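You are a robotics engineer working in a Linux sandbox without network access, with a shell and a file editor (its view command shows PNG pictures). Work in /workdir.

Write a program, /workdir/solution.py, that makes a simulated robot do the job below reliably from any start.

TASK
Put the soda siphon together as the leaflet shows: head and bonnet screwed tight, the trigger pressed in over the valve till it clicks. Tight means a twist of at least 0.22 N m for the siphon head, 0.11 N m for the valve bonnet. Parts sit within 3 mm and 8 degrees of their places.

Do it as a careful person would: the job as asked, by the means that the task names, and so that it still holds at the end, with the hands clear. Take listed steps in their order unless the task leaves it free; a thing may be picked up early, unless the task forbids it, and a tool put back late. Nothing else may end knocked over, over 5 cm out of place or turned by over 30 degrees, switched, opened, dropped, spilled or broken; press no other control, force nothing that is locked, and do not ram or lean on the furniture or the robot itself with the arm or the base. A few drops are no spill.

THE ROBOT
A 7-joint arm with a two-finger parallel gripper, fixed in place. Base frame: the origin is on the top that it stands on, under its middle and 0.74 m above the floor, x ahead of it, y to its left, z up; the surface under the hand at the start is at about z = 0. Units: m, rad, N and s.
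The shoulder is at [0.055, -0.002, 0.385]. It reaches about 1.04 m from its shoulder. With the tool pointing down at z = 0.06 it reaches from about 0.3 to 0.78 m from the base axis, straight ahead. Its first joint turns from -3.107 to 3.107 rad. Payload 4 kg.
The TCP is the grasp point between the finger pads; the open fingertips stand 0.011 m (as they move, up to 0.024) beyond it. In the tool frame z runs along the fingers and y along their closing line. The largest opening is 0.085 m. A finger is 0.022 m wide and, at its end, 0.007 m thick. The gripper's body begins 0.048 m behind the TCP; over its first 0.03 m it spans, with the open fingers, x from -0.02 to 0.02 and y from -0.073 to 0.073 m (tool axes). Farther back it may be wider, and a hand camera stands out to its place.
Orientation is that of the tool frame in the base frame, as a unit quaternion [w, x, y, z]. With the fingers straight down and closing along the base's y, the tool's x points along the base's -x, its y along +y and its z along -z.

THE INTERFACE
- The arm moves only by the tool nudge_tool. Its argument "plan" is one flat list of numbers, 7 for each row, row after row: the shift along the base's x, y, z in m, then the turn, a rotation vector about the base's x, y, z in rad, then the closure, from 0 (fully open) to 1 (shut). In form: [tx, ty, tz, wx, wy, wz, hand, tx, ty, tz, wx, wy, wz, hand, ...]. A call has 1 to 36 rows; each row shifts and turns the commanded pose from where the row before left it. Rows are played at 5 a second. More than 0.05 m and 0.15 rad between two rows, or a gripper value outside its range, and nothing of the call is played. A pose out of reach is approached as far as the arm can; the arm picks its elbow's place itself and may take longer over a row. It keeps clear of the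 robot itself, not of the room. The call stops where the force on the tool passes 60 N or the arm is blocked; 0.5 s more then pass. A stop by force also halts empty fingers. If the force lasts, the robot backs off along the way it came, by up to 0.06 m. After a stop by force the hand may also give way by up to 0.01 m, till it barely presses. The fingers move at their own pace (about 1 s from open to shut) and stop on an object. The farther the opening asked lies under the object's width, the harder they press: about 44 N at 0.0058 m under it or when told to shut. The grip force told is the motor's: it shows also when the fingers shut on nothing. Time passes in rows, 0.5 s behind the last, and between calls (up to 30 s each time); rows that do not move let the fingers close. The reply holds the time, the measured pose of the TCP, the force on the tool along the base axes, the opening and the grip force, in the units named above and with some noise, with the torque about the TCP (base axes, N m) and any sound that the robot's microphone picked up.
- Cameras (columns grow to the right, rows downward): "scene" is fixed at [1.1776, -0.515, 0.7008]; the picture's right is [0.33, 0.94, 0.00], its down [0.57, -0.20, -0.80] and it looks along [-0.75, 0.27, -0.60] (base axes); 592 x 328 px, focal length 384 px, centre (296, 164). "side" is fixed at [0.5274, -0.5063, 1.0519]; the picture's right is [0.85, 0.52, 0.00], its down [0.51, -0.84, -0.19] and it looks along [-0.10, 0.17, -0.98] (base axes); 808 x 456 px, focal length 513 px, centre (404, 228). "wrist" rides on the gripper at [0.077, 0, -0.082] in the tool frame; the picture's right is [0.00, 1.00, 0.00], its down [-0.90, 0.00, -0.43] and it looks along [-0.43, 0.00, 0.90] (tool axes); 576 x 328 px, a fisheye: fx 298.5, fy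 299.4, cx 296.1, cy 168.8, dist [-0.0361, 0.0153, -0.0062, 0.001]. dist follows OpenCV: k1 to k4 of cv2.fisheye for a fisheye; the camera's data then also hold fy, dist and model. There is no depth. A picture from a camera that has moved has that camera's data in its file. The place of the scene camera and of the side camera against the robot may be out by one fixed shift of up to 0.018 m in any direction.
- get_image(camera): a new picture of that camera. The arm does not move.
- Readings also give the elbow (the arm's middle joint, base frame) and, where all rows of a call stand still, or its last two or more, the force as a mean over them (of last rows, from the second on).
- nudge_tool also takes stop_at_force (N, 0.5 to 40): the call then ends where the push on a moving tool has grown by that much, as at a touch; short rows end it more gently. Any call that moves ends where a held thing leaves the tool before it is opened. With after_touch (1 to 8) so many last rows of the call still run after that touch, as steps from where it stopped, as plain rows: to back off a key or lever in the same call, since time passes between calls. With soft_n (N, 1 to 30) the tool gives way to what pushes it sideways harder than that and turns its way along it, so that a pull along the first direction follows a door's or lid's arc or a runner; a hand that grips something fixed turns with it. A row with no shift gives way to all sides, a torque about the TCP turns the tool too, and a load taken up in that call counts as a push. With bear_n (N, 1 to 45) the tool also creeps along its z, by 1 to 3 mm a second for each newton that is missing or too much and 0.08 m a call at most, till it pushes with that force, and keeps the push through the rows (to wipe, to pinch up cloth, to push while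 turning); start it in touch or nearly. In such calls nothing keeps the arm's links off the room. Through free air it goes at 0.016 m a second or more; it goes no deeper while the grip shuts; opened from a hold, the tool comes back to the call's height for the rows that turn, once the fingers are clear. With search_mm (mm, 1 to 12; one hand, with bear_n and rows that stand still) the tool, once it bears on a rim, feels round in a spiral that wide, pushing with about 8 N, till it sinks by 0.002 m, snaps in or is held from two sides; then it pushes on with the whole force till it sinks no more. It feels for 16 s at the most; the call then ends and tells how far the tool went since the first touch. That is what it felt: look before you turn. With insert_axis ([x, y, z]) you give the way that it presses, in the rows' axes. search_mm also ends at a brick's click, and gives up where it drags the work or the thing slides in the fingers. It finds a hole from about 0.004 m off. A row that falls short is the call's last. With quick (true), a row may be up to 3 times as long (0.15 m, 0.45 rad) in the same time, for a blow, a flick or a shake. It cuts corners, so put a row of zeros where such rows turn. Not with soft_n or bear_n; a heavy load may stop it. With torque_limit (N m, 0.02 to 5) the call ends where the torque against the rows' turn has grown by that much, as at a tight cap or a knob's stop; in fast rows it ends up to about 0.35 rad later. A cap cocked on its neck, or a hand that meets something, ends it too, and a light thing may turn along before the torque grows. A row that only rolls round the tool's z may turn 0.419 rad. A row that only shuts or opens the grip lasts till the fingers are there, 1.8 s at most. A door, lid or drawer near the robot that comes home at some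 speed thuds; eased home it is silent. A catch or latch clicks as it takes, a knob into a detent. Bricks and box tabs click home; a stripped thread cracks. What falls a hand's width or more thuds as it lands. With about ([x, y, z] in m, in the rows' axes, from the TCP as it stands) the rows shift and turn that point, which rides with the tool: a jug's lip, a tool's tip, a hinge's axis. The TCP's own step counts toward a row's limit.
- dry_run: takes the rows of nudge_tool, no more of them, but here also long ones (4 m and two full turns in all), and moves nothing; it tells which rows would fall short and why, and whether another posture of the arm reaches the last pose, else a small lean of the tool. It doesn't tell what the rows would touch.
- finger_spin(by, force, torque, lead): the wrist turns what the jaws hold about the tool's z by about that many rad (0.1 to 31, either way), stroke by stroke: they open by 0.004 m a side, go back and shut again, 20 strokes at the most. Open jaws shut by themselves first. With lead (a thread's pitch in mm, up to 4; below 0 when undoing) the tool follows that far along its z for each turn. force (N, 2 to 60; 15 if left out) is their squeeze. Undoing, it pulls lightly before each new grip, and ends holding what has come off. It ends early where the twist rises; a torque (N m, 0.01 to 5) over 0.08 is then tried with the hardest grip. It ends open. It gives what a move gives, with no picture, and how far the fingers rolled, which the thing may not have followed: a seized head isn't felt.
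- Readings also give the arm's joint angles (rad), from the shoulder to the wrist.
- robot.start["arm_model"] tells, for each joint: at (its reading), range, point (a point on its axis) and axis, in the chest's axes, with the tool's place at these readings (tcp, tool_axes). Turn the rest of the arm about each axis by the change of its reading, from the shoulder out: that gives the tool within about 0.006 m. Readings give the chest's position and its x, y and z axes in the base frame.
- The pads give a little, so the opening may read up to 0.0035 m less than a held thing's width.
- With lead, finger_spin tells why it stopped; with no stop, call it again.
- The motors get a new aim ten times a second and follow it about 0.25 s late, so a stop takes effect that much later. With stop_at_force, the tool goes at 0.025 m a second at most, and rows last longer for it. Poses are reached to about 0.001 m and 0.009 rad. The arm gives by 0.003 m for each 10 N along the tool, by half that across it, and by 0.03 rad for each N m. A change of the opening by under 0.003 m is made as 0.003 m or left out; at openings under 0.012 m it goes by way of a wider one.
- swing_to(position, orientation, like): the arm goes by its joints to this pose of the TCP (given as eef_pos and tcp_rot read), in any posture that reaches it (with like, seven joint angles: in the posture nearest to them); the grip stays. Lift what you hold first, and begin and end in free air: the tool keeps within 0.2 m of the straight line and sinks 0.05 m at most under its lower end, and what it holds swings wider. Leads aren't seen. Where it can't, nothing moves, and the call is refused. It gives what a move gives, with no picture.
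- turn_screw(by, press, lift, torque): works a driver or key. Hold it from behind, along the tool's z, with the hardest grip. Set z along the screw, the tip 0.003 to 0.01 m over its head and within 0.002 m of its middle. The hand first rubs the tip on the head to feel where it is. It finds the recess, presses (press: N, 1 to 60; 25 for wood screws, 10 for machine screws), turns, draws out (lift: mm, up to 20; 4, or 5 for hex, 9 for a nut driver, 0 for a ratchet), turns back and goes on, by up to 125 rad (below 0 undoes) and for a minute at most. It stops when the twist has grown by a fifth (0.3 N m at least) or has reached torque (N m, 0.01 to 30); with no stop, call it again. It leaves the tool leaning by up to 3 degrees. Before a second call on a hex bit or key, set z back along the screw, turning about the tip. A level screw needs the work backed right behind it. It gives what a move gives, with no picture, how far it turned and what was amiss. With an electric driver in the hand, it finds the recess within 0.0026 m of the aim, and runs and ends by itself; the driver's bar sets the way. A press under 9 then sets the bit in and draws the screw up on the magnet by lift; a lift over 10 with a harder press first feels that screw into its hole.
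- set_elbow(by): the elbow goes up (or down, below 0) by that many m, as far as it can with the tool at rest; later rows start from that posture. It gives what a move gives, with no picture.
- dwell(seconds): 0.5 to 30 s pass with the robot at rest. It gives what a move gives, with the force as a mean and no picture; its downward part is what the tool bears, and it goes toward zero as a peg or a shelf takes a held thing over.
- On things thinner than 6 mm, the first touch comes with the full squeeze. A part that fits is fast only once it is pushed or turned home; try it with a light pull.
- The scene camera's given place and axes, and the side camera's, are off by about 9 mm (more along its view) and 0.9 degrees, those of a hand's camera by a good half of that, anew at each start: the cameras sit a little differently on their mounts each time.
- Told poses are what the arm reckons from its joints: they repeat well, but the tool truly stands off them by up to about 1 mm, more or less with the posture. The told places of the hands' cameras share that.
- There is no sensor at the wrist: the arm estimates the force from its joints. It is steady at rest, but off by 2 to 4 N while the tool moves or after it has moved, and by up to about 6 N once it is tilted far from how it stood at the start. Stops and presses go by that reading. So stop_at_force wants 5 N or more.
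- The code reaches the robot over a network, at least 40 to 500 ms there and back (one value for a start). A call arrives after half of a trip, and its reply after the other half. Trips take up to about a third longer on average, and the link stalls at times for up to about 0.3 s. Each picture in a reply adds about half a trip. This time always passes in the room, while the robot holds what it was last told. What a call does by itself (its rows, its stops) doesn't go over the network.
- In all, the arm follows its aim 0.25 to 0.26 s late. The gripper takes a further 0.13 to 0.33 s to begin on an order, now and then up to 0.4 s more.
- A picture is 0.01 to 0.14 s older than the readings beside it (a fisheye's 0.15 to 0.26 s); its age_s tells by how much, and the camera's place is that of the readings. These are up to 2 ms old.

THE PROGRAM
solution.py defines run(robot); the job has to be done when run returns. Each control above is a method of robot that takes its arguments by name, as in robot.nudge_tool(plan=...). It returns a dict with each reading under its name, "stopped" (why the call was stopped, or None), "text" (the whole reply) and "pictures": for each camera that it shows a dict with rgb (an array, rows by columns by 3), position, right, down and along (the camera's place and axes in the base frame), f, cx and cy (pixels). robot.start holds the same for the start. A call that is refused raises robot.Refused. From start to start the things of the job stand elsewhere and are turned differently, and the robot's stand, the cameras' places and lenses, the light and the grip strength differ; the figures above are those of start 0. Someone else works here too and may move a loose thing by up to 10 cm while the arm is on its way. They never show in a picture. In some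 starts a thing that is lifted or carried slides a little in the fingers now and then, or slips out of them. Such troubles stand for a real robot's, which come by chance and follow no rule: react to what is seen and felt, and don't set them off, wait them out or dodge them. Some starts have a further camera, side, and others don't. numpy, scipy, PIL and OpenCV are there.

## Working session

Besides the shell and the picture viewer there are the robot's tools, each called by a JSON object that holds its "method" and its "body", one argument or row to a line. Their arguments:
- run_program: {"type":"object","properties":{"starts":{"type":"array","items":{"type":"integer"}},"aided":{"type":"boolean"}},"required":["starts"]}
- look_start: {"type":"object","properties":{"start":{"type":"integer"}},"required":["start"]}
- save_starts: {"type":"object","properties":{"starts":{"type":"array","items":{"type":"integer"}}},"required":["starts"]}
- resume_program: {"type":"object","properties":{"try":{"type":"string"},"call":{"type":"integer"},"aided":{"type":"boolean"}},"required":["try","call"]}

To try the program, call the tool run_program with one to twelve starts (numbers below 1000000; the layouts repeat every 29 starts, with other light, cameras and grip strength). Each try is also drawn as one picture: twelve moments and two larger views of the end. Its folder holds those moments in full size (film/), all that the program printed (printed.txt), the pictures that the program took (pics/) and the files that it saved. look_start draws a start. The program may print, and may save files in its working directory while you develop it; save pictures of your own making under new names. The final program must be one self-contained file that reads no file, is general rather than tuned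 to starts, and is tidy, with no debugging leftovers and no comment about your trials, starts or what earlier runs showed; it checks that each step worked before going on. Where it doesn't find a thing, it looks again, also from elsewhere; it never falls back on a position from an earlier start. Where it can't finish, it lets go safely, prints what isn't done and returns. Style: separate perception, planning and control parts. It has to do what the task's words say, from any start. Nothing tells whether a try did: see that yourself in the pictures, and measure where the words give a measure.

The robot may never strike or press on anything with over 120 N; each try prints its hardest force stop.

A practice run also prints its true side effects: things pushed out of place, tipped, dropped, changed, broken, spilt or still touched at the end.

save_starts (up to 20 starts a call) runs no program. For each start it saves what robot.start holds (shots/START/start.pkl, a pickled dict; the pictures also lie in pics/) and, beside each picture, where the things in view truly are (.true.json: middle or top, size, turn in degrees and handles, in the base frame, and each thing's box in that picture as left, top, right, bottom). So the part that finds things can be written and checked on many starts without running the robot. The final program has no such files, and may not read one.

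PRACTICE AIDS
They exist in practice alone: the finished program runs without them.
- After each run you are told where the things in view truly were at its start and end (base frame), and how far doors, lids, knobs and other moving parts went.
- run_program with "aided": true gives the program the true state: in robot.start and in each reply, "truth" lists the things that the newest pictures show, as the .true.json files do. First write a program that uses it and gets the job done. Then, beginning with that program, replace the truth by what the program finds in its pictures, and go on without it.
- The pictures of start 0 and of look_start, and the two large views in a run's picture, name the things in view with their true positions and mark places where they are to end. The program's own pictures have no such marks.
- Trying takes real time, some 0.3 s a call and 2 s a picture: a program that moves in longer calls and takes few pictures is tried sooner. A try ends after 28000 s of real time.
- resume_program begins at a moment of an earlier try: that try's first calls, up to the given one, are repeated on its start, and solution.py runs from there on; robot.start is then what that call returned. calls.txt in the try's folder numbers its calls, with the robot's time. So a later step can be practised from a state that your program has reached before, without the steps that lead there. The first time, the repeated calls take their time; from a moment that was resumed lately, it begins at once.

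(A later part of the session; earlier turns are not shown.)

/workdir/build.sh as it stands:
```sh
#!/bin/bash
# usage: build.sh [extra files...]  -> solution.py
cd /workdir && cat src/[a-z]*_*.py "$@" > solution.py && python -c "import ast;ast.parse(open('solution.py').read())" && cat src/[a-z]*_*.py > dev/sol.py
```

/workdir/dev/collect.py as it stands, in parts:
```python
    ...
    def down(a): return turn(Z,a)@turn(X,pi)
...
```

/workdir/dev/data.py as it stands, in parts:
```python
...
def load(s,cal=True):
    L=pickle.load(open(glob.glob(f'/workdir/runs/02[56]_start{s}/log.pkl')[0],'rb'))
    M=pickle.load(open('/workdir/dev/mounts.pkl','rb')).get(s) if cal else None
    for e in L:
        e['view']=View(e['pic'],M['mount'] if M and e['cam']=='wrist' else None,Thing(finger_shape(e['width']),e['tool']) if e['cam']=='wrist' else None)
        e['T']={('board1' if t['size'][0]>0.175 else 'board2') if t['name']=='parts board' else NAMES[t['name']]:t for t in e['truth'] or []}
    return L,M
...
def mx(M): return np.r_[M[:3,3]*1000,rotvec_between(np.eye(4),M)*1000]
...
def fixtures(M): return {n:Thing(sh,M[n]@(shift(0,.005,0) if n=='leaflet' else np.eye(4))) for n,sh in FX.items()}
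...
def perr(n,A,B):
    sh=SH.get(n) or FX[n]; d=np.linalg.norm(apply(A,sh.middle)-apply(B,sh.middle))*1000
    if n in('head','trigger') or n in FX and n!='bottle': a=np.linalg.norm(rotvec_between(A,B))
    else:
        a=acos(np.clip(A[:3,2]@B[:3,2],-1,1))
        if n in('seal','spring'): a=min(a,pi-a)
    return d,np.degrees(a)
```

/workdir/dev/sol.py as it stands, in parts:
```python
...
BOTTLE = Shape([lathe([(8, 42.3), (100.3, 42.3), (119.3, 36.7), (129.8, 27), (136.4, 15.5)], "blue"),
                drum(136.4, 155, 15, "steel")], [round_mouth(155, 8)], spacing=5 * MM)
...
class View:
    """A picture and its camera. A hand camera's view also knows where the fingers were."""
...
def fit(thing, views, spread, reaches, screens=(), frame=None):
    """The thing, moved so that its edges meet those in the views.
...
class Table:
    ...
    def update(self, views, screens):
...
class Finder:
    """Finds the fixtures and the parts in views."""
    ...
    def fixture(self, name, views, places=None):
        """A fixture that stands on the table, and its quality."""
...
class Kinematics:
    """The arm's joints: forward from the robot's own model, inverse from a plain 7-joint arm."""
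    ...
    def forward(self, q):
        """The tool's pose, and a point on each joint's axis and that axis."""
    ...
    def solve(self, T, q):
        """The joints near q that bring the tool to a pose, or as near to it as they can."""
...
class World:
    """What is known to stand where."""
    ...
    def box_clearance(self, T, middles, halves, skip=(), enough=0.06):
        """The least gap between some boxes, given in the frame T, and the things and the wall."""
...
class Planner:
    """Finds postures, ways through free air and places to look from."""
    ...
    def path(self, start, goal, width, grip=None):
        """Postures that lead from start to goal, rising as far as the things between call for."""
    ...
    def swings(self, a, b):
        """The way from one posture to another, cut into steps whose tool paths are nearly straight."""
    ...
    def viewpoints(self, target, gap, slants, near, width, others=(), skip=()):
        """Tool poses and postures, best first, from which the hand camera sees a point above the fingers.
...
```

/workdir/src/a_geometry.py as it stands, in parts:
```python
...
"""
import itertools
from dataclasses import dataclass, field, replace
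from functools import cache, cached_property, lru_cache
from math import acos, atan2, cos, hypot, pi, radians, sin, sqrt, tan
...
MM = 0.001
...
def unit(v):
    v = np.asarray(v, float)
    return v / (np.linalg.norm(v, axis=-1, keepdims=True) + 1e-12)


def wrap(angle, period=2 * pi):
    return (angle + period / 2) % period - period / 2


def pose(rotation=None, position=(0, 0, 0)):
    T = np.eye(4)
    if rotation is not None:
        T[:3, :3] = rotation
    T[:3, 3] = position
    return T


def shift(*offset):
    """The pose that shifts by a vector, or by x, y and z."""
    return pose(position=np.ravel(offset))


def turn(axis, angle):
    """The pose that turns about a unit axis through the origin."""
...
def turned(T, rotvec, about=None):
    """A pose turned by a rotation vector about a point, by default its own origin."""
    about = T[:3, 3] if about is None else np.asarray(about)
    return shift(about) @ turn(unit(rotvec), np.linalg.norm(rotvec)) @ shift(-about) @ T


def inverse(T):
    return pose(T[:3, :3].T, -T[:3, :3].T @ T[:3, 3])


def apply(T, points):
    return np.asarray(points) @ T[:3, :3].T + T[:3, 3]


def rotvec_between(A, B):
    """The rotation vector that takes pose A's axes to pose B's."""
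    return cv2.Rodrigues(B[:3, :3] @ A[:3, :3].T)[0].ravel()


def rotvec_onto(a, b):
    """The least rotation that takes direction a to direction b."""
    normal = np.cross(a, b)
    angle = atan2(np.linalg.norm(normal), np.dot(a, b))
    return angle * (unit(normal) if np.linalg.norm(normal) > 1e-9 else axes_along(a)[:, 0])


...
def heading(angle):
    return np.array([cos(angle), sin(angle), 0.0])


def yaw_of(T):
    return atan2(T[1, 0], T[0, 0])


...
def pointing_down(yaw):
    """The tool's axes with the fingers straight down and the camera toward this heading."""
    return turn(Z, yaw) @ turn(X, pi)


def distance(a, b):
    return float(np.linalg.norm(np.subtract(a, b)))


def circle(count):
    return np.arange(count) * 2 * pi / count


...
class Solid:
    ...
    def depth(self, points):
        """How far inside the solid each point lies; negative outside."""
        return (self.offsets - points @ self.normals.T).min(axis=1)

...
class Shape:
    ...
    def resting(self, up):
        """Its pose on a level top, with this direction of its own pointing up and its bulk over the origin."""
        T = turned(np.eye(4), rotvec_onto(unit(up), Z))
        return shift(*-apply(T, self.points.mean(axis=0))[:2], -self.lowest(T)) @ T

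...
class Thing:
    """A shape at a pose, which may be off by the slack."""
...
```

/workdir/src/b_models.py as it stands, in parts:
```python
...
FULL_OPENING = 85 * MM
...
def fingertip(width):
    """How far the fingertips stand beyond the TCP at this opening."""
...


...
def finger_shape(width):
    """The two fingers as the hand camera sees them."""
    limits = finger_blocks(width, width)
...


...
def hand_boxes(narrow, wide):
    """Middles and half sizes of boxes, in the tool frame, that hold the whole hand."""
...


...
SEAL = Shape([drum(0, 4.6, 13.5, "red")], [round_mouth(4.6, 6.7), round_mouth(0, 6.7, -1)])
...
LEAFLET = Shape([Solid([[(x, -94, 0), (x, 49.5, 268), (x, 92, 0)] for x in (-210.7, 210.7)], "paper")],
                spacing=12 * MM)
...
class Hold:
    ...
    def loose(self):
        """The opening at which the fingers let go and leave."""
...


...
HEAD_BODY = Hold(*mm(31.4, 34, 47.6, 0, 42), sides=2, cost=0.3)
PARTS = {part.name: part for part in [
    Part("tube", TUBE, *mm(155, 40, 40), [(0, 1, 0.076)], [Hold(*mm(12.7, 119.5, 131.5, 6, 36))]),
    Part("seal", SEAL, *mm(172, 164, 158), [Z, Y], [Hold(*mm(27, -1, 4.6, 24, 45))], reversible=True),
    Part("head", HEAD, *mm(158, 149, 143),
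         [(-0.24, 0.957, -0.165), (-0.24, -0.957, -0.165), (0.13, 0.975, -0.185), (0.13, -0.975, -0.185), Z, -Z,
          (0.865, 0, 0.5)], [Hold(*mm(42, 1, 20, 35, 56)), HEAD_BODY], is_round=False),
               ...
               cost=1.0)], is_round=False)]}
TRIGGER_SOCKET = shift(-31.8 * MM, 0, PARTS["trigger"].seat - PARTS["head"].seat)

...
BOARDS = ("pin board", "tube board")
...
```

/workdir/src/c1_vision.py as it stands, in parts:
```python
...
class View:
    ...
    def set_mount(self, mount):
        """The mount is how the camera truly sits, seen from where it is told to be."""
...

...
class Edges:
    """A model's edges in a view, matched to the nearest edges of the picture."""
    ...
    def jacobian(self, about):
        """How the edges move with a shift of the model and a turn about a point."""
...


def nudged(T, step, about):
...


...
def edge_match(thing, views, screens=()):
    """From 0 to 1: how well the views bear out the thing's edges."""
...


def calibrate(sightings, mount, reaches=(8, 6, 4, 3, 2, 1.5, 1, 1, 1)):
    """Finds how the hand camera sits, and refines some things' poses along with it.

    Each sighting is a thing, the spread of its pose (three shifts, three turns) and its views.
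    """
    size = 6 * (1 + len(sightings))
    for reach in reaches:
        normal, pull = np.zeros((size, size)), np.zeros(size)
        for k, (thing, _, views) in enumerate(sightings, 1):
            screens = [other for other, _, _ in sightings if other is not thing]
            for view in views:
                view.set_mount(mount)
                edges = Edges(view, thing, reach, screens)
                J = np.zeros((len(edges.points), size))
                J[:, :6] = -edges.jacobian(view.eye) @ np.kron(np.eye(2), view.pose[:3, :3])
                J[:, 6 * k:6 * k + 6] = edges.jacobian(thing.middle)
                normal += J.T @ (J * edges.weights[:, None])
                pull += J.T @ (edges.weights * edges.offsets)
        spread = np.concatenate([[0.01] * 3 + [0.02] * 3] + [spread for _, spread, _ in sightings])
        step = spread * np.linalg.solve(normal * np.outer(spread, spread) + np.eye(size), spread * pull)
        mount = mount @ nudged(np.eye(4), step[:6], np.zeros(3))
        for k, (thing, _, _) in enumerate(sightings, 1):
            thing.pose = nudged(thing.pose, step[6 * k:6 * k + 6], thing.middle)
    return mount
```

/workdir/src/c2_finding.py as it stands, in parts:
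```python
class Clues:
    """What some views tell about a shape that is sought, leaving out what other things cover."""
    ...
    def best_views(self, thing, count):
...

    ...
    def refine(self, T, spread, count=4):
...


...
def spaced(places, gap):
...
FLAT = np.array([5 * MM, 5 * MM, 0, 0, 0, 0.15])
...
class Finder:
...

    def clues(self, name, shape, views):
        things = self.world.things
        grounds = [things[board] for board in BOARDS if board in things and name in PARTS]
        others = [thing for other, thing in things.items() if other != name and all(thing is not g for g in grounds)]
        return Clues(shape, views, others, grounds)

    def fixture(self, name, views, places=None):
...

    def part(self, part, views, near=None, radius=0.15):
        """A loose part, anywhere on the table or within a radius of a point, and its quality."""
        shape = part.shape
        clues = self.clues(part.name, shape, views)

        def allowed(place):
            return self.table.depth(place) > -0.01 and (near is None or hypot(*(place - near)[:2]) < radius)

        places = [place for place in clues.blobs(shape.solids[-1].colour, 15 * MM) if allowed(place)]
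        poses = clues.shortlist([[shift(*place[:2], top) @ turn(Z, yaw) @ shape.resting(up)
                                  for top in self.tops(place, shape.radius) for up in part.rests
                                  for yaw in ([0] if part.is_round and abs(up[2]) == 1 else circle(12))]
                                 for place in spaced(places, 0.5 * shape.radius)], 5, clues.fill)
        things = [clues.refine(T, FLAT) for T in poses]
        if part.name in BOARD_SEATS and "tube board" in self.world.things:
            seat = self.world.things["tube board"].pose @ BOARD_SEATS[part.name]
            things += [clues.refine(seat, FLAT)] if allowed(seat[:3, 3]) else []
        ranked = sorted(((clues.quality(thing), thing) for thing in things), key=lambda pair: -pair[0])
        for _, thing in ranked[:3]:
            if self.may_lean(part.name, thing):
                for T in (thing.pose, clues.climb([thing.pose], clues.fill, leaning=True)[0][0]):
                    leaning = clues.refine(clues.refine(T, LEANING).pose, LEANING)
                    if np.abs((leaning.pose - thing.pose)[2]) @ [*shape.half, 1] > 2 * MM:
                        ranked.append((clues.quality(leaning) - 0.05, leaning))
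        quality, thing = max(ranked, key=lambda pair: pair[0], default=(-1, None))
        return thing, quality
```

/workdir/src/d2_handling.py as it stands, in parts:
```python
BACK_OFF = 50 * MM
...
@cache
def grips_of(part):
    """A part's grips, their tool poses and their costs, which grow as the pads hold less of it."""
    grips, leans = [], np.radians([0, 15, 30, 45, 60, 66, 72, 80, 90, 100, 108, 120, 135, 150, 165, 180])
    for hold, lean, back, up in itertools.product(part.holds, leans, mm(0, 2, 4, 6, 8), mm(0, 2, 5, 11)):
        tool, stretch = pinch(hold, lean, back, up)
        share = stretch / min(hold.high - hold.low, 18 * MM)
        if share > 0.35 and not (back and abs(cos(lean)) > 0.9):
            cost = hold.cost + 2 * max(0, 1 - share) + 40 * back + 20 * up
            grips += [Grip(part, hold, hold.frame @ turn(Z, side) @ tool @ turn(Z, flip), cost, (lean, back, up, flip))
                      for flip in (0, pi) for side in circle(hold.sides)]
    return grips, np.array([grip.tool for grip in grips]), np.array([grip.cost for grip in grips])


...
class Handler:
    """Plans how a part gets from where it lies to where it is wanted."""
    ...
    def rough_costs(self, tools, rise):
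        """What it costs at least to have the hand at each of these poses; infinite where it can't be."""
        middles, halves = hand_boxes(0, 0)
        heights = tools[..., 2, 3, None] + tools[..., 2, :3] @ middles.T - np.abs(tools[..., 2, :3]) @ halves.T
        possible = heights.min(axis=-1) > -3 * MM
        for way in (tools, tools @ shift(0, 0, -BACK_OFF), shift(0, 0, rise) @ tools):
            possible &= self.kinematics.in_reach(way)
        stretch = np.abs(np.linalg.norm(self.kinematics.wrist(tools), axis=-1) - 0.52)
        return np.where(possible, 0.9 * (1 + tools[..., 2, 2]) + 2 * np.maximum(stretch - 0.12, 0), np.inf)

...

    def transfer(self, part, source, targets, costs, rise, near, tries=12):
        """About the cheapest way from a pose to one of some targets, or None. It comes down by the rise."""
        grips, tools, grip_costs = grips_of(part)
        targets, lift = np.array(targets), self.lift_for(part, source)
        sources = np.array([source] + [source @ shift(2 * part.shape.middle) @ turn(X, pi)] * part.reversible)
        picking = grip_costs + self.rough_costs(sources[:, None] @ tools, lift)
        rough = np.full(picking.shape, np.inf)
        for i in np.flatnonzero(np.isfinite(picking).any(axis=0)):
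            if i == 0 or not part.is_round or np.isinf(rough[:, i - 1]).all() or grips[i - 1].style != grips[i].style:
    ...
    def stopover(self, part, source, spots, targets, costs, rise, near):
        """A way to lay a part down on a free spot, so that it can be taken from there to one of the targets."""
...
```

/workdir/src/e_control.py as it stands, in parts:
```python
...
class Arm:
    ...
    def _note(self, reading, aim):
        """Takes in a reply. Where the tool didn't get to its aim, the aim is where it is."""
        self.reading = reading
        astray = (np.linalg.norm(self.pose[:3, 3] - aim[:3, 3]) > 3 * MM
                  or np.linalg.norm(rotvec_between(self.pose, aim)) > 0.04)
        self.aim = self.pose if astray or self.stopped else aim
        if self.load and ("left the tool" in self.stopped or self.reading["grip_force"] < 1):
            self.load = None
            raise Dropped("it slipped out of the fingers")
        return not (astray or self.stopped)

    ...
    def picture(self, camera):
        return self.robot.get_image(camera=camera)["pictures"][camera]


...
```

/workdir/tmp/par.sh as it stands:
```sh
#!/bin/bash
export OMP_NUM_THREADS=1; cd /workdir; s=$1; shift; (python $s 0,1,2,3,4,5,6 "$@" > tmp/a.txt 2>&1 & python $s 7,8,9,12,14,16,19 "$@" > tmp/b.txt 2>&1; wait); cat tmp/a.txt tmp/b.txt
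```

```bash
cd /workdir && python - <<'EOF'
p='src/c1_vision.py'; s=open(p).read()
old=s[s.index("def calibrate("):]
new='''def calibrate(things, views, mount, reaches):
    """Finds how the hand camera sits, and moves some things that stand on the table to their true places."""
    spread = np.concatenate([[6 * MM] * 3 + [0.012] * 3] + [[0.01, 0.01, 0, 0, 0, 0.1]] * len(things))
    for reach in reaches:
        normal, pull = np.zeros((len(spread), len(spread))), np.zeros(len(spread))
        for view in views:
            view.set_mount(mount)
            for k, thing in enumerate(things, 1):
                edges = Edges(view, thing, reach, [other for other in things if other is not thing])
                J = np.zeros((len(edges.points), len(spread)))
                J[:, :6] = -edges.jacobian(view.eye) @ np.kron(np.eye(2), view.pose[:3, :3])
                J[:, 6 * k:6 * k + 6] = edges.jacobian(thing.middle)
                weights = edges.weights / max(1, edges.weights.sum() / 40) / reach ** 2
                normal += J.T @ (J * weights[:, None])
                pull += J.T @ (weights * edges.offsets)
        pull[:6] -= np.r_[mount[:3, 3], rotvec_between(np.eye(4), mount)] / spread[:6] ** 2
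        step = spread * np.linalg.solve(normal * np.outer(spread, spread) + np.eye(len(spread)), spread * pull)
        mount = mount @ nudged(np.eye(4), step[:6], np.zeros(3))
        for k, thing in enumerate(things, 1):
            thing.pose = nudged(thing.pose, step[6 * k:6 * k + 6], thing.middle)
    for view in views:
        view.set_mount(mount)
    return mount
'''
s=s.replace(old,new)
open(p,'w').write(s)
EOF
./build.sh; cat > tmp/c1.py <<'EOF'
import sys; sys.path[:0]=['dev','tmp']
from data import *
for s in map(int,sys.argv[1].split(',')):
    L,M=load(s,cal=False); M=pickle.load(open('/workdir/dev/mounts.pkl','rb'))[s]; F=fixtures(M); t0=time.time()
    V=[e['view'] for e in L if e['tag']=='over0.34']; N=[e['view'] for e in L if e['tag']=='over0.205']; S=[e['view'] for e in L if e['tag']=='survey']
    w=World(); f=Finder(w); out=[]
    found=[f.fixture('bottle',[v]) for v in V]; out.append(str(np.array([q for _,q in found])))
    P=np.array([t.pose[:3,3] for t,_ in found]); b=Thing(BOTTLE,shift(P.mean(0)))
    m=shift(np.mean([(P.mean(0)-p)@v.pose[:3,:3] for p,v in zip(P,V)],axis=0))
    w.things['bottle']=b
    m=calibrate([b],V,m,(4,3,2,1.5)); out.append(str(mx(inverse(M['mount'])@m).round(0)))
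    h,q=f.fixture('holder',V,[b.middle]); w.things['holder']=h
    m=calibrate([b,h],V,m,(3,2,1.5,1,1)); out.append('h %.2f '%q+str(mx(inverse(M['mount'])@m).round(0)))
    f.table.update(V,[])
    l,q=f.fixture('leaflet',V); out.append('leaf %.2f %.0f/%.0f'%(q,*perr('leaflet',l.pose,F['leaflet'].pose)) if l else 'noleaf')
    m=calibrate([b,h],V+N+S,m,(3,2,1.5,1,1,1)); out.append(str(mx(inverse(M['mount'])@m).round(1))+' %.2f e%.2f'%(perr('bottle',b.pose,F['bottle'].pose)[0],edge_match(b,V+N,[h])))
    print(s,' | '.join(out),round(time.time()-t0))
EOF
tmp/par.sh tmp/c1.py
```

```text
0 [1.2  1.19 1.13 1.13] | [ 0.  0. -0. -0. -0. -3.] | h 1.15 [ 0. -0. -0. -1.  0. -3.] | leaf 1.60 2/1 | [ 0.   0.  -0.2 -0.2  0.1  0.3] 0.01 e0.73 1
1 [1.31 1.38 1.25 1.29] | [-1.  1.  0.  3.  3. -4.] | h 1.28 [-1.  1.  0.  1.  3. -5.] | leaf 1.56 2/0 | [-0.2  0.3  0.1  1.   0.8 -0.7] 0.03 e0.81 1
2 [1.28 1.33 1.24 1.24] | [-1.  0. -1. -0.  4. -7.] | h 1.24 [-1. -0. -0. -1.  4. -7.] | leaf 1.55 3/1 | [ 0.  -0.2 -0.3 -1.  -0.1  1.3] 0.07 e0.79 1
3 [1.45 1.38 1.28 1.39] | [ 0.  1.  0.  5. -3.  7.] | h 1.24 [ 0.  0.  1.  1. -2.  7.] | leaf 1.37 4/1 | [ 0.2  0.3  0.1  0.7 -0.5  0.5] 0.03 e0.81 1
4 [1.31 1.3  1.28 1.31] | [-0.  0. -0.  0.  3. -8.] | h 1.19 [-1. -0. -0. -0.  4. -8.] | leaf 1.63 3/1 | [-0.2  0.1  0.2  0.3  0.6 -0.1] 0.07 e0.75 1
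5 [1.43 1.48 1.36 1.39] | [ 1.  0. -0.  0. -5. 10.] | h 1.27 [ 1. -0.  0. -0. -5. 11.] | leaf 1.59 2/0 | [-0.1  0.2 -0.1  0.2  0.4 -0.6] 0.03 e0.79 1
6 [1.16 1.15 1.16 1.21] | [ 1.  1.  2.  2. -2.  2.] | h 1.17 [ 0.  1.  1.  1. -1.  2.] | leaf 1.58 0/0 | [-0.1  0.1 -0.1 -0.   0.4  0. ] 0.05 e0.78 1
7 [1.15 1.25 1.15 1.21] | [-1.  1.  2.  3.  2. -1.] | h 1.19 [-1.  0.  1.  1.  2. -2.] | leaf 1.54 1/0 | [ 0.1 -0.2 -0.2 -0.8 -0.2  0.6] 0.06 e0.77 1
8 [1.34 1.38 1.32 1.34] | [ 0.  0.  1.  1. -0. -1.] | h 1.25 [ 0.  0.  0. -0. -0. -0.] | leaf 1.47 0/0 | [0.  0.1 0.2 0.  0.1 0.5] 0.04 e0.80 1
9 [1.19 1.19 1.16 1.19] | [ 1.  0.  2.  2. -2.  2.] | h 1.10 [-0.  0.  1.  2. -1.  3.] | leaf 1.64 1/0 | [-0.1  0.  -0.  -0.3  0.4  0.5] 0.10 e0.72 1
12 [1.37 1.34 1.33 1.4 ] | [ 1.  0.  0.  1. -2.  3.] | h 1.24 [ 0.  0.  1.  1. -2.  4.] | leaf 1.50 2/1 | [ 0.  -0.1 -0.1 -0.2 -0.1  0.3] 0.04 e0.79 1
14 [1.23 1.32 1.17 1.22] | [ 0.  1.  1.  3. -3.  7.] | h 1.20 [ 0.  0. -0. -0. -2.  8.] | leaf 1.59 2/0 | [-0.2  0.4 -0.1  1.   0.5  0.2] 0.01 e0.78 1
16 [1.32 1.34 1.27 1.33] | [-0. -0. -0. -1. -0.  3.] | h 1.23 [ 0. -0.  0. -1. -1.  4.] | leaf 1.58 1/0 | [-0.2 -0.2  0.  -0.6  1.1 -1.5] 0.02 e0.78 1
19 [1.34 1.43 1.31 1.31] | [ 1.  1.  1.  2. -4.  8.] | h 1.23 [ 1.  0.  0.  0. -5.  8.] | leaf 1.53 2/0 | [ 0.3  0.4  0.2  1.  -0.7 -0.7] 0.08 e0.78 1
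```

```bash
cd /workdir && df -h . | tail -1 && git init -q 2>/dev/null; rm src/e_control.py && cat > src/e1_arm.py <<'EOF'


# ----------------------------------------------------------------------------------------------
# Control
# ----------------------------------------------------------------------------------------------

class Setback(Exception):
    """A step went wrong in a way that another try may mend."""


class Dropped(Setback):
    """The held part left the fingers."""


class Arm:
    """The robot's moves, in absolute poses."""

    MOST_ROWS = 34
    STILL = np.zeros(6)

    def __init__(self, robot):
        self.robot, self.reading = robot, robot.start
        self.aim, self.opening = self.pose, self.width
        self.grip = None

    @property
    def pose(self):
        w, x, y, z = self.reading["tcp_rot"]
        return pose(Rotation.from_quat([x, y, z, w]).as_matrix(), self.reading["eef_pos"])

    @property
    def joints(self):
        return np.array(self.reading["joint angles"])

    @property
    def width(self):
        return min(self.reading["width"], FULL_OPENING)

    @property
    def stopped(self):
        return self.reading["stopped"] or ""

    @property
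    def held(self):
        """The pose of the part in the hand."""
        return self.pose @ inverse(self.grip.tool)

    def heard(self, *sounds):
        lines = [line for line in self.reading["text"].splitlines() if line.startswith("heard")]
        return any(sound in line for line in lines for sound in sounds)

    def _call(self, control, aim, **arguments):
        """Makes a move. Where the tool didn't get to its aim, the aim is where it is."""
        try:
            self.reading = control(**arguments)
        except self.robot.Refused as refusal:
            raise Setback(f"the robot refused a move ({refusal})") from None
        astray = distance(self.pose[:3, 3], aim[:3, 3]) + 0.06 * np.linalg.norm(rotvec_between(self.pose, aim))
        self.aim = self.pose if astray > 2 * MM or self.stopped else aim
        if self.grip and ("left the tool" in self.stopped or self.reading["grip_force"] < 1):
            self.grip = None
            raise Dropped("it slipped out of the fingers")

    def play(self, steps, aim=None, **options):
        """Plays rows of shifts and turns at the present opening."""
        closure = float(np.clip(1 - self.opening / FULL_OPENING, 0, 1))
        plan = [float(number) for step in steps for number in (*step, closure)]
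        self._call(self.robot.nudge_tool, self.aim if aim is None else aim, plan=plan, **options)

    def move(self, T, step=15 * MM, turn_step=0.1, **options):
        """Goes straight to a pose, by rows of about these lengths."""
        way = np.r_[T[:3, 3] - self.aim[:3, 3], rotvec_between(self.aim, T)]
        rows = max(np.linalg.norm(way[:3]) / step, np.linalg.norm(way[3:]) / turn_step)
        rows = int(np.clip(np.ceil(rows), 1, self.MOST_ROWS))
        self.play([way / rows] * rows + [self.STILL] * (not options), T, **options)

    def feel_to(self, T, step=2 * MM, force=6):
        """Goes toward a pose until it touches something. Tells how far short it ended."""
        way = unit(T[:3, 3] - self.aim[:3, 3])
        self.move(T, step, 0.03, stop_at_force=force)
        return (T[:3, 3] - self.pose[:3, 3]) @ way

    def rise(self, height):
        self.move(shift(0, 0, height) @ self.aim, step=10 * MM)

    def back_off(self, length=BACK_OFF):
        self.move(self.aim @ shift(0, 0, -length), step=10 * MM)

    def roll(self, angle, step, **options):
        """Turns the downward tool on the spot; clockwise, seen from above, for an angle over 0."""
        rows = int(np.ceil(abs(angle) / step))
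        for batch in np.array_split(range(rows), 1 + rows // self.MOST_ROWS):
            row = np.r_[0, 0, 0, self.aim[:3, 2] * angle / rows]
            self.play([row] * len(batch), turned(self.aim, row[3:] * len(batch)), **options)
            if self.stopped:
                break

    def bear_down(self, force, seconds, **options):
        self.play([self.STILL] * int(5 * seconds), bear_n=force, insert_axis=[0, 0, -1], **options)

    def spin(self, **arguments):
        self._call(self.robot.finger_spin, self.aim, **arguments)
        self.aim, self.opening = self.pose, self.width

    def swing(self, T, like):
        x, y, z, w = Rotation.from_matrix(T[:3, :3]).as_quat()
        self._call(self.robot.swing_to, T, position=T[:3, 3].tolist(), orientation=[w, x, y, z], like=like.tolist())
        if self.stopped:
            raise Setback(f"the arm was stopped on its way ({self.stopped})")

    def set_opening(self, opening):
        if abs(opening - self.opening) > 0.5 * MM:
            self.opening = opening
            self.play([self.STILL])

    def release(self, opening):
        self.grip = None
        self.set_opening(opening)

    def picture(self, camera):
        return self.robot.get_image(camera=camera)["pictures"][camera]


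class Mover:
    """Takes the arm through free air along planned ways."""

    def __init__(self, arm, planner):
        self.arm, self.planner = arm, planner

    def travel(self, T, posture=None):
        arm, planner = self.arm, self.planner
        if posture is None:
            found = planner.posture([T], arm.joints)
            if not found:
                raise Setback("a pose is out of reach")
            posture = found[1]
        goal = planner.kinematics.solve(T, posture)
        way = planner.path(arm.joints, goal, arm.width, arm.grip)
        if way is None:
            raise Setback("no free way was found")
        steps = [q for a, b in zip(way, way[1:]) for q in planner.swings(a, b)]
        for q in steps[:-1]:
            arm.swing(planner.kinematics.forward(q)[0], q)
        arm.swing(T, goal)
        if distance(arm.pose[:3, 3], T[:3, 3]) > 5 * MM:
            raise Setback("the arm fell short of a pose")
EOF
cat > src/e2_lookout.py <<'EOF'


PLAUSIBLE, SURE = 0.55, 0.9


class Lookout:
    """Takes the hand camera round, and keeps the world up to date with what it sees."""

    CLOSE, WIDE = (0.18, (0.5, 0.3, 0.7)), (0.36, (0.25, 0.45))
    SURVEY = [(-0.27, -0.03), (0.27, -0.03)]
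    FARTHER = [(0, -0.14), (0, 0.1), (-0.3, 0.2), (0.3, 0.2), (-0.48, -0.1), (0.48, -0.1), (-0.5, 0.2), (0.5, 0.2)]

    def __init__(self, arm, mover, planner):
        self.arm, self.mover, self.planner, self.world = arm, mover, planner, planner.world
        self.finder, self.mount = Finder(self.world), np.eye(4)
        self.bench = None       # under the bottle, its y axis toward the leaflet

    def view(self):
        return View(self.arm.picture("wrist"), self.mount, Thing(finger_shape(self.arm.width), self.arm.pose))

    def views_from(self, poses):
        """A view from each of the tool poses that can be reached."""
        views = []
        for T in poses:
            with suppress(Setback):
                self.mover.travel(T)
                views.append(self.view())
        return views

    def look_at(self, target, gap, slants, count, skip=(), views=()):
        """Some views, and this many more of a point, from unlike directions."""
        views = list(views)
        for _ in range(count):
            others = [unit(view.eye - target) for view in views]
            choices = self.planner.viewpoints(target, gap, slants, self.arm.joints, self.arm.width, others, skip)
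            for T, posture in itertools.islice(choices, 4):
                with suppress(Setback):
                    self.mover.travel(T, posture)
                    views.append(self.view())
                    break
        return views

    def look_round(self, middle, height, side_step=0):
        """Views down on a point, from all round it."""
        outward = atan2(middle[1], middle[0])
        yaws = np.radians([135, 45, -45, -135]) * (1 if self.arm.joints[6] > 0 else -1)
        return self.views_from(shift(*middle[:2], height) @ pointing_down(outward + yaw) @ shift(0, side * side_step, 0)
                               for yaw, side in zip(yaws, (1, -1, 1, -1)))

    def bottle_guesses(self):
        """Where the bottle seems to stand: in the first pictures, then in new ones from here and there."""
        def best(views):
            found = sorted((self.finder.fixture("bottle", [view]) for view in views), key=lambda pair: -pair[1])
            return spaced([thing.middle for thing, quality in found if quality > PLAUSIBLE], 0.1)

        yield from best(View(picture) for picture in self.arm.robot.start["pictures"].values())
        for azimuth in np.radians([-60, -20, 20, 60]):
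            views = self.views_from([shift(0.42 * heading(azimuth) + 0.4 * Z) @ pointing_down(azimuth + pi)])
            yield from best([*views, View(self.arm.picture("scene"))])

    def find_siphon(self):
        """Finds the bottle and its holder, and by them how the hand camera sits. Gives the views."""
        for guess in self.bottle_guesses():
            views = self.look_round(guess, 0.34, side_step=0.06)
            found = [(view, *self.finder.fixture("bottle", [view])) for view in views]
            places = {view: thing.pose[:3, 3] for view, thing, quality in found if quality > SURE}
            if len(places) >= 3:
                break
        else:
            raise Setback("the bottle wasn't found")
        middle = np.mean(list(places.values()), axis=0)
        self.mount = shift(np.mean([(middle - place) @ view.pose[:3, :3] for view, place in places.items()], axis=0))
        bottle = self.world.things["bottle"] = Thing(BOTTLE, shift(middle))
        self.mount = calibrate([bottle], views, self.mount, (6, 4, 3, 2, 1.5))
        holder = self.world.things["holder"] = self.finder.fixture("holder", views, [bottle.middle])[0]
        self.mount = calibrate([bottle, holder], views, self.mount, (3, 2, 1.5, 1, 1))
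        return views

    def find_leaflet(self, views):
        """Finds the leaflet: the tallest thing on the table, with the wall behind it."""
        bottle = self.world.things["bottle"]
        for azimuth in circle(6):
            self.finder.table.update(views, [])
            leaflet, quality = self.finder.fixture("leaflet", views)
            if quality > SURE:
                self.world.things["leaflet"] = replace(leaflet, slack=4 * MM)
                self.bench = pose(leaflet.pose[:3, :3], bottle.pose[:3, 3])
                self.world.unknown_below = BOTTLE.vertices[:, 2].max()
                self.place_wall()
                return
            views = views + self.views_from([shift(bottle.middle + 0.3 * Z) @ pointing_down(azimuth)])
        raise Setback("the leaflet wasn't found")

    def place_wall(self):
        leaflet, outline, normal = self.world.things["leaflet"], self.finder.table.outline, self.bench[:3, 1]
        behind = (apply(leaflet.pose, LEAFLET.vertices) @ normal).max()
        self.world.wall = normal, max(behind, -1 if outline is None else (outline[:, 0] @ normal[:2]).max())

    def look_over(self, place):
        """Wide views of a place on the table."""
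        views = self.look_at(place + 30 * MM * Z, *self.WIDE, 2, skip=[*PARTS, *BOARDS])
        self.finder.table.update(views, [self.world.things["leaflet"]])
        self.place_wall()
        return views

    def survey(self):
        """Finds everything on the table."""
        things = self.world.things
        views = self.find_siphon()
        self.find_leaflet(views)
        views += self.look_round(things["bottle"].middle, 0.205)
        for spot in self.SURVEY:
            views += self.look_over(apply(self.bench, [*spot, 0]))
        self.mount = calibrate([things["bottle"], things["holder"]], views, self.mount, (2, 1.5, 1, 1, 1))
        if edge_match(things["bottle"], views, [things["holder"]]) < 0.5:
            raise Setback("the hand camera's pictures don't agree on the bottle")
        for spot in self.FARTHER:
            for name in BOARDS:
                board, quality = (None, 0) if name in things else self.finder.fixture(name, views)
                if quality > 1.25:
                    things[name] = replace(board, slack=2 * MM)
            if all(name in things for name in BOARDS):
                break
            views += self.look_over(apply(self.bench, [*spot, 0]))
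        for name in ("tube", "head", "trigger", "bonnet", "seal", "stem", "spring"):
            self.note(PARTS[name], views)
        self.world.unknown_below = 0

    def note(self, part, views, near=None, radius=0.15, avoid=()):
        """Puts a loose part in the world where it seems to lie, or takes it out. Gives the quality."""
        thing, quality = self.finder.part(part, views, near, radius, avoid)
        self.world.things.pop(part.name, None)
        if quality > PLAUSIBLE:
            self.world.things[part.name] = replace(thing, slack=3 * MM)
        return quality

    def locate(self, part, hint, loose):
        """Finds a loose part anew and exactly, and checks on the other loose ones round it.

        It looks first where the part was last known, then round the hint, then all over the table.
        """
        things, mistakes = self.world.things, []
        spots = [apply(self.bench, [*spot, 0]) for spot in self.SURVEY + self.FARTHER]
        last = things[part.name].middle if part.name in things else hint
        for spot in [None, last * [1, 1, 0], *sorted(spots, key=lambda spot: distance(spot, last))]:
            if spot is not None:
                self.note(part, self.look_over(spot), avoid=mistakes)
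            for _ in range(3):
                if part.name not in things:
                    break
                guess = things[part.name].middle
                views = self.look_at(guess, *self.CLOSE, 2, skip=(part.name, *BOARDS))
                if views and self.settle(part, views, guess):
                    self.refresh([other for other in loose if other is not part], views, guess)
                    return things[part.name]
                if part.name not in things:
                    mistakes.append(guess)
        raise Setback(f"the {part.name} wasn't found")

    def settle(self, part, views, guess):
        """Whether close views leave no doubt of where a part lies. If not, it is noted where it seems to be."""
        things = self.world.things
        quality = self.note(part, views, guess)
        if PLAUSIBLE < quality < SURE + 0.15 and distance(things[part.name].middle, guess) < 0.04:
            views = self.look_at(things[part.name].middle, *self.CLOSE, 1, (part.name, *BOARDS), views)
            quality = self.note(part, views, guess)
        if quality > SURE and distance(things[part.name].middle, guess) < 0.05:
            return True
        if self.note(part, views[-1:], guess) < SURE and part.name in things:
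            del things[part.name]
        return False

    def refresh(self, parts, views, middle):
        """Checks on those of some parts that were lying near a point."""
        for part in parts:
            thing = self.world.things.get(part.name)
            if thing and distance(thing.middle, middle) < 0.12:
                clues = self.finder.clues(part.name, part.shape, views)
                if clues.best_views(thing, 1) and clues.quality(clues.refine(thing.pose, FLAT)) < PLAUSIBLE:
                    self.note(part, views, thing.middle)

    def confirm(self, part):
        """The pose of a part that the hand is about to take, as seen from where the hand is."""
        known = self.world.things[part.name]
        clues = self.finder.clues(part.name, part.shape, [self.view()])
        seen = clues.refine(known.pose, np.array([1 * MM, 1 * MM, 0, 0, 0, 0.02]))
        if clues.quality(seen) < PLAUSIBLE or distance(seen.middle, known.middle) > 4 * MM:
            raise Setback("it no longer lies where it was seen")
        self.world.things[part.name] = seen
        return seen.pose

    def held(self, view):
        """The part in the hand, where a view shows it."""
        arm = self.arm
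        thing = Thing(arm.grip.part.shape, arm.held)
        pads = arm.pose @ shift(0, 0, fingertip(arm.width) - 6 * MM)
        spread = np.array([1 * MM, 0.3 * MM, 1 * MM, 0.01, 0.02, 0.01])
        return fit(thing, [view], spread, (4, 3, 2, 1.5, 1, 1), frame=pads)

    def drift(self, name, views, screens=()):
        """How far a thing stands from its known place, as the hand sees it now."""
        thing = self.world.things[name]
        screens = [*screens, *(other for other in self.world.things.values() if other is not thing)]
        spread = np.array([0.8 * MM, 0.8 * MM, 0.2 * MM, 0, 0, 0])
        return fit(thing, views, spread, (3, 2, 1.5, 1, 1), screens).middle - thing.middle

    def inspect(self, part, expected, views):
        """A part as it is seen near a pose on the siphon, and the quality."""
        clues = self.finder.clues(part.name, part.shape, views, on_siphon=True)
        thing = clues.refine(expected, np.array([1.5 * MM, 1.5 * MM, 4 * MM, 0.05, 0.05, 0 if part.is_round else 0.1]))
        return thing, clues.quality(thing)
EOF
cat > src/e3_job.py <<'EOF'


class Fitter:
    """Picks parts up and sets them into their places."""

    def __init__(self, arm, mover, lookout):
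        self.arm, self.mover, self.lookout, self.world = arm, mover, lookout, lookout.world

    def pick(self, transfer):
        arm, grip, part = self.arm, transfer.grip, transfer.grip.part
        planned = self.world.things[part.name].pose
        arm.set_opening(grip.hold.opening)
        self.mover.travel(transfer.source @ grip.tool @ shift(0, 0, -BACK_OFF), transfer.pick_posture)
        source = self.lookout.confirm(part) @ inverse(planned) @ transfer.source
        tool = source @ grip.tool
        try:
            arm.move(tool @ shift(0, 0, -BACK_OFF + 10 * MM))
            if arm.feel_to(tool, step=4 * MM) > 2.5 * MM:
                raise Setback("the fingers met something on their way to it")
            arm.set_opening(grip.hold.squeeze)
            if not -3.5 * MM < arm.width - grip.hold.width < 2 * MM or arm.reading["grip_force"] < 2:
                raise Setback(f"the fingers closed to {arm.width / MM:.1f} mm on it")
        except Setback:
            arm.release(grip.hold.opening)
            arm.back_off()
            raise
        arm.grip = replace(grip, tool=centred(inverse(source) @ arm.pose, grip.hold))
        del self.world.things[part.name]
        arm.rise(transfer.lift)

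    def align(self, target, base):
        """The tool pose that has the held part at a target on a base, by a fresh look at both."""
        arm, part = self.arm, self.arm.grip.part
        view = self.lookout.view()
        held = self.lookout.held(view)
        arm.grip = replace(arm.grip, tool=inverse(held.pose) @ arm.pose)
        if part is not PARTS["trigger"]:
            target = pose(turned(held.pose, rotvec_onto(held.pose[:3, 2], target[:3, 2]))[:3, :3], target[:3, 3])
        return shift(self.lookout.drift(base, [view], [held]) if base else 0 * Z) @ target @ arm.grip.tool

    def carry(self, transfer, rise, base):
        """Brings the held part over its target and lines it up. Gives the tool pose that sets it down."""
        arm = self.arm
        self.mover.travel(shift(0, 0, rise) @ transfer.target @ arm.grip.tool, transfer.place_posture)
        for _ in range(3):
            tool = self.align(transfer.target, base)
            above = shift(0, 0, rise) @ tool
            correction = distance(above[:3, 3], arm.pose[:3, 3])
            arm.move(above, step=3 * MM, turn_step=0.04)
            if correction < 2 * MM:
                break
        return tool

    def let_go(self):
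        self.arm.release(self.arm.grip.hold.loose)
        self.arm.back_off()

    def lay_down(self, transfer):
        """Sets the held part down on the table."""
        arm, part = self.arm, self.arm.grip.part
        arm.feel_to(shift(0, 0, -0.5 * MM) @ self.carry(transfer, 40 * MM, None))
        self.world.things[part.name] = Thing(part.shape, arm.held, 3 * MM)
        self.let_go()

    def insert(self, transfer, rise, base):
        """Lowers the held part onto a base, feeling round for the hole if it catches on the rim."""
        arm = self.arm
        for _ in range(3):
            tool = self.carry(transfer, rise, base)
            short = arm.feel_to(shift(0, 0, -1 * MM) @ tool)
            if short > 4.5 * MM:
                arm.bear_down(8, 2, search_mm=3)
                short = arm.pose[2, 3] - tool[2, 3]
            if short < 4.5 * MM:
                return
            arm.rise(rise - short)
        raise Setback("it doesn't go in")


class Job:
    """The steps of the leaflet."""

    TRIES = 6
    HEADROOM = 10 * MM

    def __init__(self, robot):
        self.arm, self.world = Arm(robot), World()
        self.planner = Planner(Kinematics(robot.start), self.world)
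        self.mover, self.handler = Mover(self.arm, self.planner), Handler(self.planner)
        self.lookout = Lookout(self.arm, self.mover, self.planner)
        self.fitter = Fitter(self.arm, self.mover, self.lookout)
        self.loose = list(PARTS.values())

    @property
    def base(self):
        """What the next part goes onto."""
        return "bottle" if PARTS["head"] in self.loose else "head"

    def place_of(self, part, height):
        T = self.world.things[self.base].pose
        upright = shift(*T[:2, 3], height) @ turn(Z, yaw_of(T))
        return upright @ shift(TRIGGER_SOCKET) if part.name == "trigger" else upright

    def assemble(self):
        self.arm.rise(max(0, 0.38 - self.arm.pose[2, 3]))
        self.lookout.survey()
        for part in PARTS.values():
            self.mount(part)
            self.loose.remove(part)

    def mount(self, part):
        finish = {"seal": self.press_seal, "head": self.screw_head, "bonnet": self.screw_bonnet}.get(part.name)
        for _ in range(self.TRIES):
            try:
                self.bring(part)
                if finish:
                    finish()
                self.check(part)
                return
            except Setback as setback:
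                print(f"The {part.name}: {setback}.")
        raise Setback(f"the {part.name} couldn't be fitted")

    def bring(self, part):
        """Takes a part from wherever it lies to its place on the siphon."""
        place = self.place_of(part, part.release)
        targets = [place @ turn(Z, yaw) for yaw in circle(1 if part.name == "trigger" else 24)]
        rise = part.entry - part.release + self.HEADROOM
        for _ in range(3):
            source = self.lookout.locate(part, self.arm.pose[:3, 3], self.loose).pose
            transfer = self.handler.transfer(part, source, targets, 0, rise, self.arm.joints)
            if transfer:
                self.fitter.pick(transfer)
                self.fitter.insert(transfer, rise, self.base)
                if part.name == "trigger":
                    self.click_trigger()
                self.world.things[part.name] = Thing(part.shape, self.arm.held, 0)
                self.fitter.let_go()
                return
            transfer = self.handler.stopover(part, source, self.free_spots(part), targets, 0, rise, self.arm.joints)
            if not transfer:
                break
            self.fitter.pick(transfer)
            self.fitter.lay_down(transfer)
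        raise Setback("no way was found to take it")

    def free_spots(self, part):
        """Places on the table, well within reach, with room for a part and the hand."""
        table, spots = self.lookout.finder.table, []
        for radius, azimuth in itertools.product((0.42, 0.48, 0.54, 0.6, 0.66), np.arange(-1.6, 1.6, 0.08)):
            spot = radius * heading(azimuth)
            room = self.world.box_clearance(shift(spot), np.zeros((1, 3)), np.array([[0, 0, 0.2]]), (part.name,), 0.15)
            if room > 0.07 and table.depth(spot) > 0.08:
                spots.append((abs(radius - 0.53) - room + 0.1 * distance(spot, self.lookout.bench[:3, 3]), spot))
        return spaced([spot for _, spot in sorted(spots, key=lambda pair: pair[0])], 0.1)[:3]

    def from_above(self, part, fingertips, opening, yaws, twist=0):
        """Brings the hand straight down over a part on the siphon, with the fingertips to end at a height.

        Gives the tool pose there. The wrist is left with room to twist clockwise.
        """
        arm, middle = self.arm, self.world.things[part.name].pose[:2, 3]
        choices = []
        for yaw in yaws:
            tool = shift(*middle, fingertips) @ pointing_down(yaw)
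            found = self.planner.posture([tool @ shift(0, 0, -BACK_OFF), tool], arm.joints)
            if found:
                choices.append((found[0] + 2 * max(0, twist - self.WRIST_LIMIT - found[1][6]), tool, found[1]))
        if not choices:
            raise Setback("it can't be reached from above")
        _, tool, posture = min(choices, key=lambda choice: choice[0])
        arm.set_opening(opening)
        self.mover.travel(tool @ shift(0, 0, -BACK_OFF), posture)
        return tool

    WRIST_LIMIT = 2.75

    def press_seal(self):
        """Pushes the seal down the tube's spigot with both fingertips."""
        arm, seal, opening = self.arm, PARTS["seal"], 16.5 * MM
        height = seal.seat + 2 * SEAL.half[2] + fingertip(opening)
        tool = self.from_above(seal, height, opening, circle(8))
        tool[:2, 3] = (self.world.things["bottle"].middle + self.lookout.drift("bottle", [self.lookout.view()]))[:2]
        arm.move(shift(0, 0, 16 * MM) @ tool)
        short = arm.feel_to(shift(0, 0, -4 * MM) @ tool, force=10)
        arm.back_off()

    def head_yaw(self):
        """The yaw that the head should end at, so that the trigger can be brought to its socket."""
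        head, trigger = self.world.things["head"], PARTS["trigger"]
        side_up = np.sign(self.world.things["trigger"].pose[2, 1]) if "trigger" in self.world.things else 0
        yaws = circle(24)
        sockets = [shift(*head.pose[:2, 3], trigger.release) @ turn(Z, yaw) @ shift(TRIGGER_SOCKET) for yaw in yaws]
        costs = self.handler.sideways_costs(trigger, sockets, self.arm.joints)
        total = 0
        for side, cost in ((1, costs), (-1, np.roll(costs, 12))):
            total = total + (1 if side == side_up else 0.3) * (cost + 0.5 * (np.roll(cost, 1) + np.roll(cost, -1)))
        return yaws[total.argmin()]

    def grip_head(self, twist):
        """Takes the head by its body, from above and across the spout."""
        arm, head = self.arm, self.world.things["head"]
        height = head.pose[2, 3] + HEAD_BODY.low + fingertip(HEAD_BODY.width)
        tool = self.from_above(PARTS["head"], height, HEAD_BODY.opening, yaw_of(head.pose) + circle(2), twist)
        self.take(tool, HEAD_BODY)

    def take(self, tool, hold):
        arm = self.arm
        arm.move(shift(0, 0, 22 * MM) @ tool)
        if arm.feel_to(tool, step=4 * MM) > 3 * MM:
            arm.back_off()
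            raise Setback("the fingers met something on their way to it")
        arm.set_opening(hold.squeeze)
        if not -3.5 * MM < arm.width - hold.width < 2 * MM:
            arm.set_opening(hold.opening)
            arm.back_off()
            raise Setback("the fingers didn't close on it")

    def screw_head(self):
        arm, head = self.arm, PARTS["head"]
        self.check(head, head.release)
        start = self.head_yaw() + radians(17)
        change = wrap(yaw_of(self.world.things["head"].pose) - start)
        self.grip_head(change)
        offset = yaw_of(self.world.things["head"].pose) - yaw_of(arm.pose)
        tool = arm.aim
        arm.rise(12 * MM)
        arm.roll(change, 0.13)
        arm.feel_to(pose(arm.aim[:3, :3], tool[:3, 3] - 1 * MM * Z))
        turns, tight = 0, False
        while turns < 5 * 2 * pi:
            before = yaw_of(arm.pose)
            stroke = arm.joints[6] + self.WRIST_LIMIT
            if stroke > 0.6:
                arm.roll(stroke, 0.13, bear_n=6, torque_limit=0.45)
                turns += stroke
                if "torque" in arm.stopped and arm.joints[6] + self.WRIST_LIMIT > 0.5:
                    arm.roll(0.7, 0.03, torque_limit=0.4)
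                    tight = "torque" in arm.stopped
            level = arm.pose
            arm.set_opening(HEAD_BODY.opening)
            if tight:
                break
            arm.move(shift(0, 0, 26 * MM) @ level)
            arm.roll(-pi, 0.35)
            self.take(level @ turn(Z, -pi), HEAD_BODY)
        arm.back_off()
        self.world.things["head"].pose = shift(*level[:2, 3], head.seat) @ turn(Z, yaw_of(level) + offset + 0.2)
        if not tight:
            raise Setback("it doesn't come tight")

    def screw_bonnet(self):
        arm, bonnet = self.arm, PARTS["bonnet"]
        hold = bonnet.holds[0]
        height = bonnet.release + hold.low + 2 * MM + fingertip(hold.width)
        self.take(self.from_above(bonnet, height, hold.opening, circle(8), pi), hold)
        arm.roll(pi, 0.13, bear_n=6, torque_limit=0.45)
        stops = 0
        for _ in range(8):
            arm.spin(by=8, force=15, torque=0.18, lead=1)
            stops = stops + 1 if "torque" in arm.stopped else 0
            if stops == 2:
                break
        arm.back_off()
        if stops < 2:
            raise Setback("it doesn't come tight")

    def click_trigger(self):
        arm = self.arm
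        arm.bear_down(10, 2, search_mm=3)
        for force in (25, 40):
            if arm.heard("snap", "click"):
                return
            arm.bear_down(force, 3)
        if not arm.heard("snap", "click"):
            raise Setback("it doesn't click")

    def check(self, part, height=None):
        """Makes sure by sight that a part sits where it should."""
        expected = self.place_of(part, height or part.seat)
        if part.name == "head":
            expected[:3, :3] = turn(Z, yaw_of(self.world.things["head"].pose))[:3, :3]
        views = self.lookout.look_at(apply(expected, part.shape.middle + part.shape.half * Z), 0.16, (0.7, 0.5, 0.9), 2,
                                     skip=list(self.world.things))
        thing, quality = self.lookout.inspect(part, expected, views)
        if part.name == "head":
            expected = shift(*thing.pose[:2, 3], expected[2, 3]) @ turn(Z, yaw_of(thing.pose))
        self.world.things[part.name] = Thing(part.shape, expected, 0)

    def leave(self):
        """Lets go of whatever is held, and takes the hand clear."""
        self.arm.rise(max(0, 0.38 - self.arm.pose[2, 3]))


def run(robot):
    job = Job(robot)
    try:
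        job.assemble()
        print("The siphon is put together.")
    except Setback as setback:
        print(f"Not finished: {setback}. Still to be fitted: {', '.join(part.name for part in job.loose)}.")
    job.leave()
EOF
python - <<'EOF'
p='/workdir/src/a_geometry.py'; s=open(p).read()
s=s.replace("import itertools\n","import itertools\nfrom contextlib import suppress\n")
open(p,'w').write(s)
p='/workdir/src/b_models.py'; s=open(p).read()
s=s.replace('''TRIGGER_SOCKET = shift(-31.8 * MM, 0, PARTS["trigger"].seat - PARTS["head"].seat)''','''TRIGGER_SOCKET = -31.8 * MM * X''')
open(p,'w').write(s)
p='/workdir/src/c2_finding.py'; s=open(p).read()
s=s.replace('''    def clues(self, name, shape, views):
        things = self.world.things
        grounds = [things[board] for board in BOARDS if board in things and name in PARTS]
        others = [thing for other, thing in things.items() if other != name and all(thing is not g for g in grounds)]
        return Clues(shape, views, others, grounds)
''','''    def clues(self, name, shape, views, on_siphon=False):
        others = {other: thing for other, thing in self.world.things.items() if other != name}
        grounds = list(others) if on_siphon else [board for board in BOARDS if board in others and name in PARTS]
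        return Clues(shape, views, [others[other] for other in others if other not in grounds],
                     [others[ground] for ground in grounds])
''')
s=s.replace('''    def part(self, part, views, near=None, radius=0.15):
        """A loose part, anywhere on the table or within a radius of a point, and its quality."""''','''    def part(self, part, views, near=None, radius=0.15, avoid=()):
        """A loose part, anywhere on the table or within a radius of a point, and its quality."""''')
s=s.replace('''            return self.table.depth(place) > -0.01 and (near is None or hypot(*(place - near)[:2]) < radius)''','''            return (self.table.depth(place) > -0.01 and (near is None or distance(place[:2], near[:2]) < radius)
                    and all(distance(place[:2], other[:2]) > 20 * MM for other in avoid))''')
open(p,'w').write(s)
p='/workdir/src/d2_handling.py'; s=open(p).read()
s=s.replace('''@cache
def grips_of(''','''def centred(tool, hold):
    """A tool pose in a part's frame, once the closing fingers have drawn the hold's axis between them."""
    local = inverse(tool) @ hold.frame @ shift(0, 0, (hold.low + hold.high) / 2)
    squared = turned(local, rotvec_onto(local[:3, 2], local[:3, 2] * [1, 0, 1]))
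    squared[1, 3] = 0
    return tool @ local @ inverse(squared)


@cache
def grips_of(''')
s=s.replace('''    def transfer(self, part''','''    def sideways_costs(self, part, targets, near):
        """For each target, what it costs to bring a part there that was picked up lying with its y axis up."""
        grips = {}
        for grip in sorted(grips_of(part)[0], key=lambda grip: grip.cost):
            pick = part.shape.resting(Y) @ grip.tool
            key = grip.style[0], grip.style[3]
            if key not in grips and pick[2, 2] < -0.9 and lowest_point(pick, grip.hold.width) > 0.5 * MM and grip.is_free:
                grips[key] = grip
        placings = [[(self.place(grip, target[None], grip.cost, 20 * MM, near) or [8])[0] for grip in grips.values()]
                    for target in targets]
        return np.min(placings, axis=1)

    def transfer(self, part''')
s=s.replace('''        middles, halves = hand_boxes(0, 0)
        heights = tools[..., 2, 3, None] + tools[..., 2, :3] @ middles.T - np.abs(tools[..., 2, :3]) @ halves.T
        possible = heights.min(axis=-1) > -3 * MM
''','''        possible = lowest_point(tools, 0) > -3 * MM
''')
s=s.replace('''def centred(''','''def lowest_point(tools, width):
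    """The height of the hand's lowest point, for each of some tool poses."""
    middles, halves = hand_boxes(width, width)
    return (tools[..., 2, 3, None] + tools[..., 2, :3] @ middles.T - np.abs(tools[..., 2, :3]) @ halves.T).min(axis=-1)


def centred(''')
open(p,'w').write(s)
EOF
ls runs/026_start8 runs/026_start8/pics 2>/dev/null | head; sed -n 1,5p runs/026_start8/calls.txt
```

```text
/dev/vda        252G  2.0G   80G   3% /
runs/026_start8:
calls.txt
film.png
log.pkl
printed.txt
solution.py
1 7.6 s swing_to
2 15.2 s swing_to
3 15.4 s get_image
4 20.9 s swing_to
5 21.1 s get_image
```

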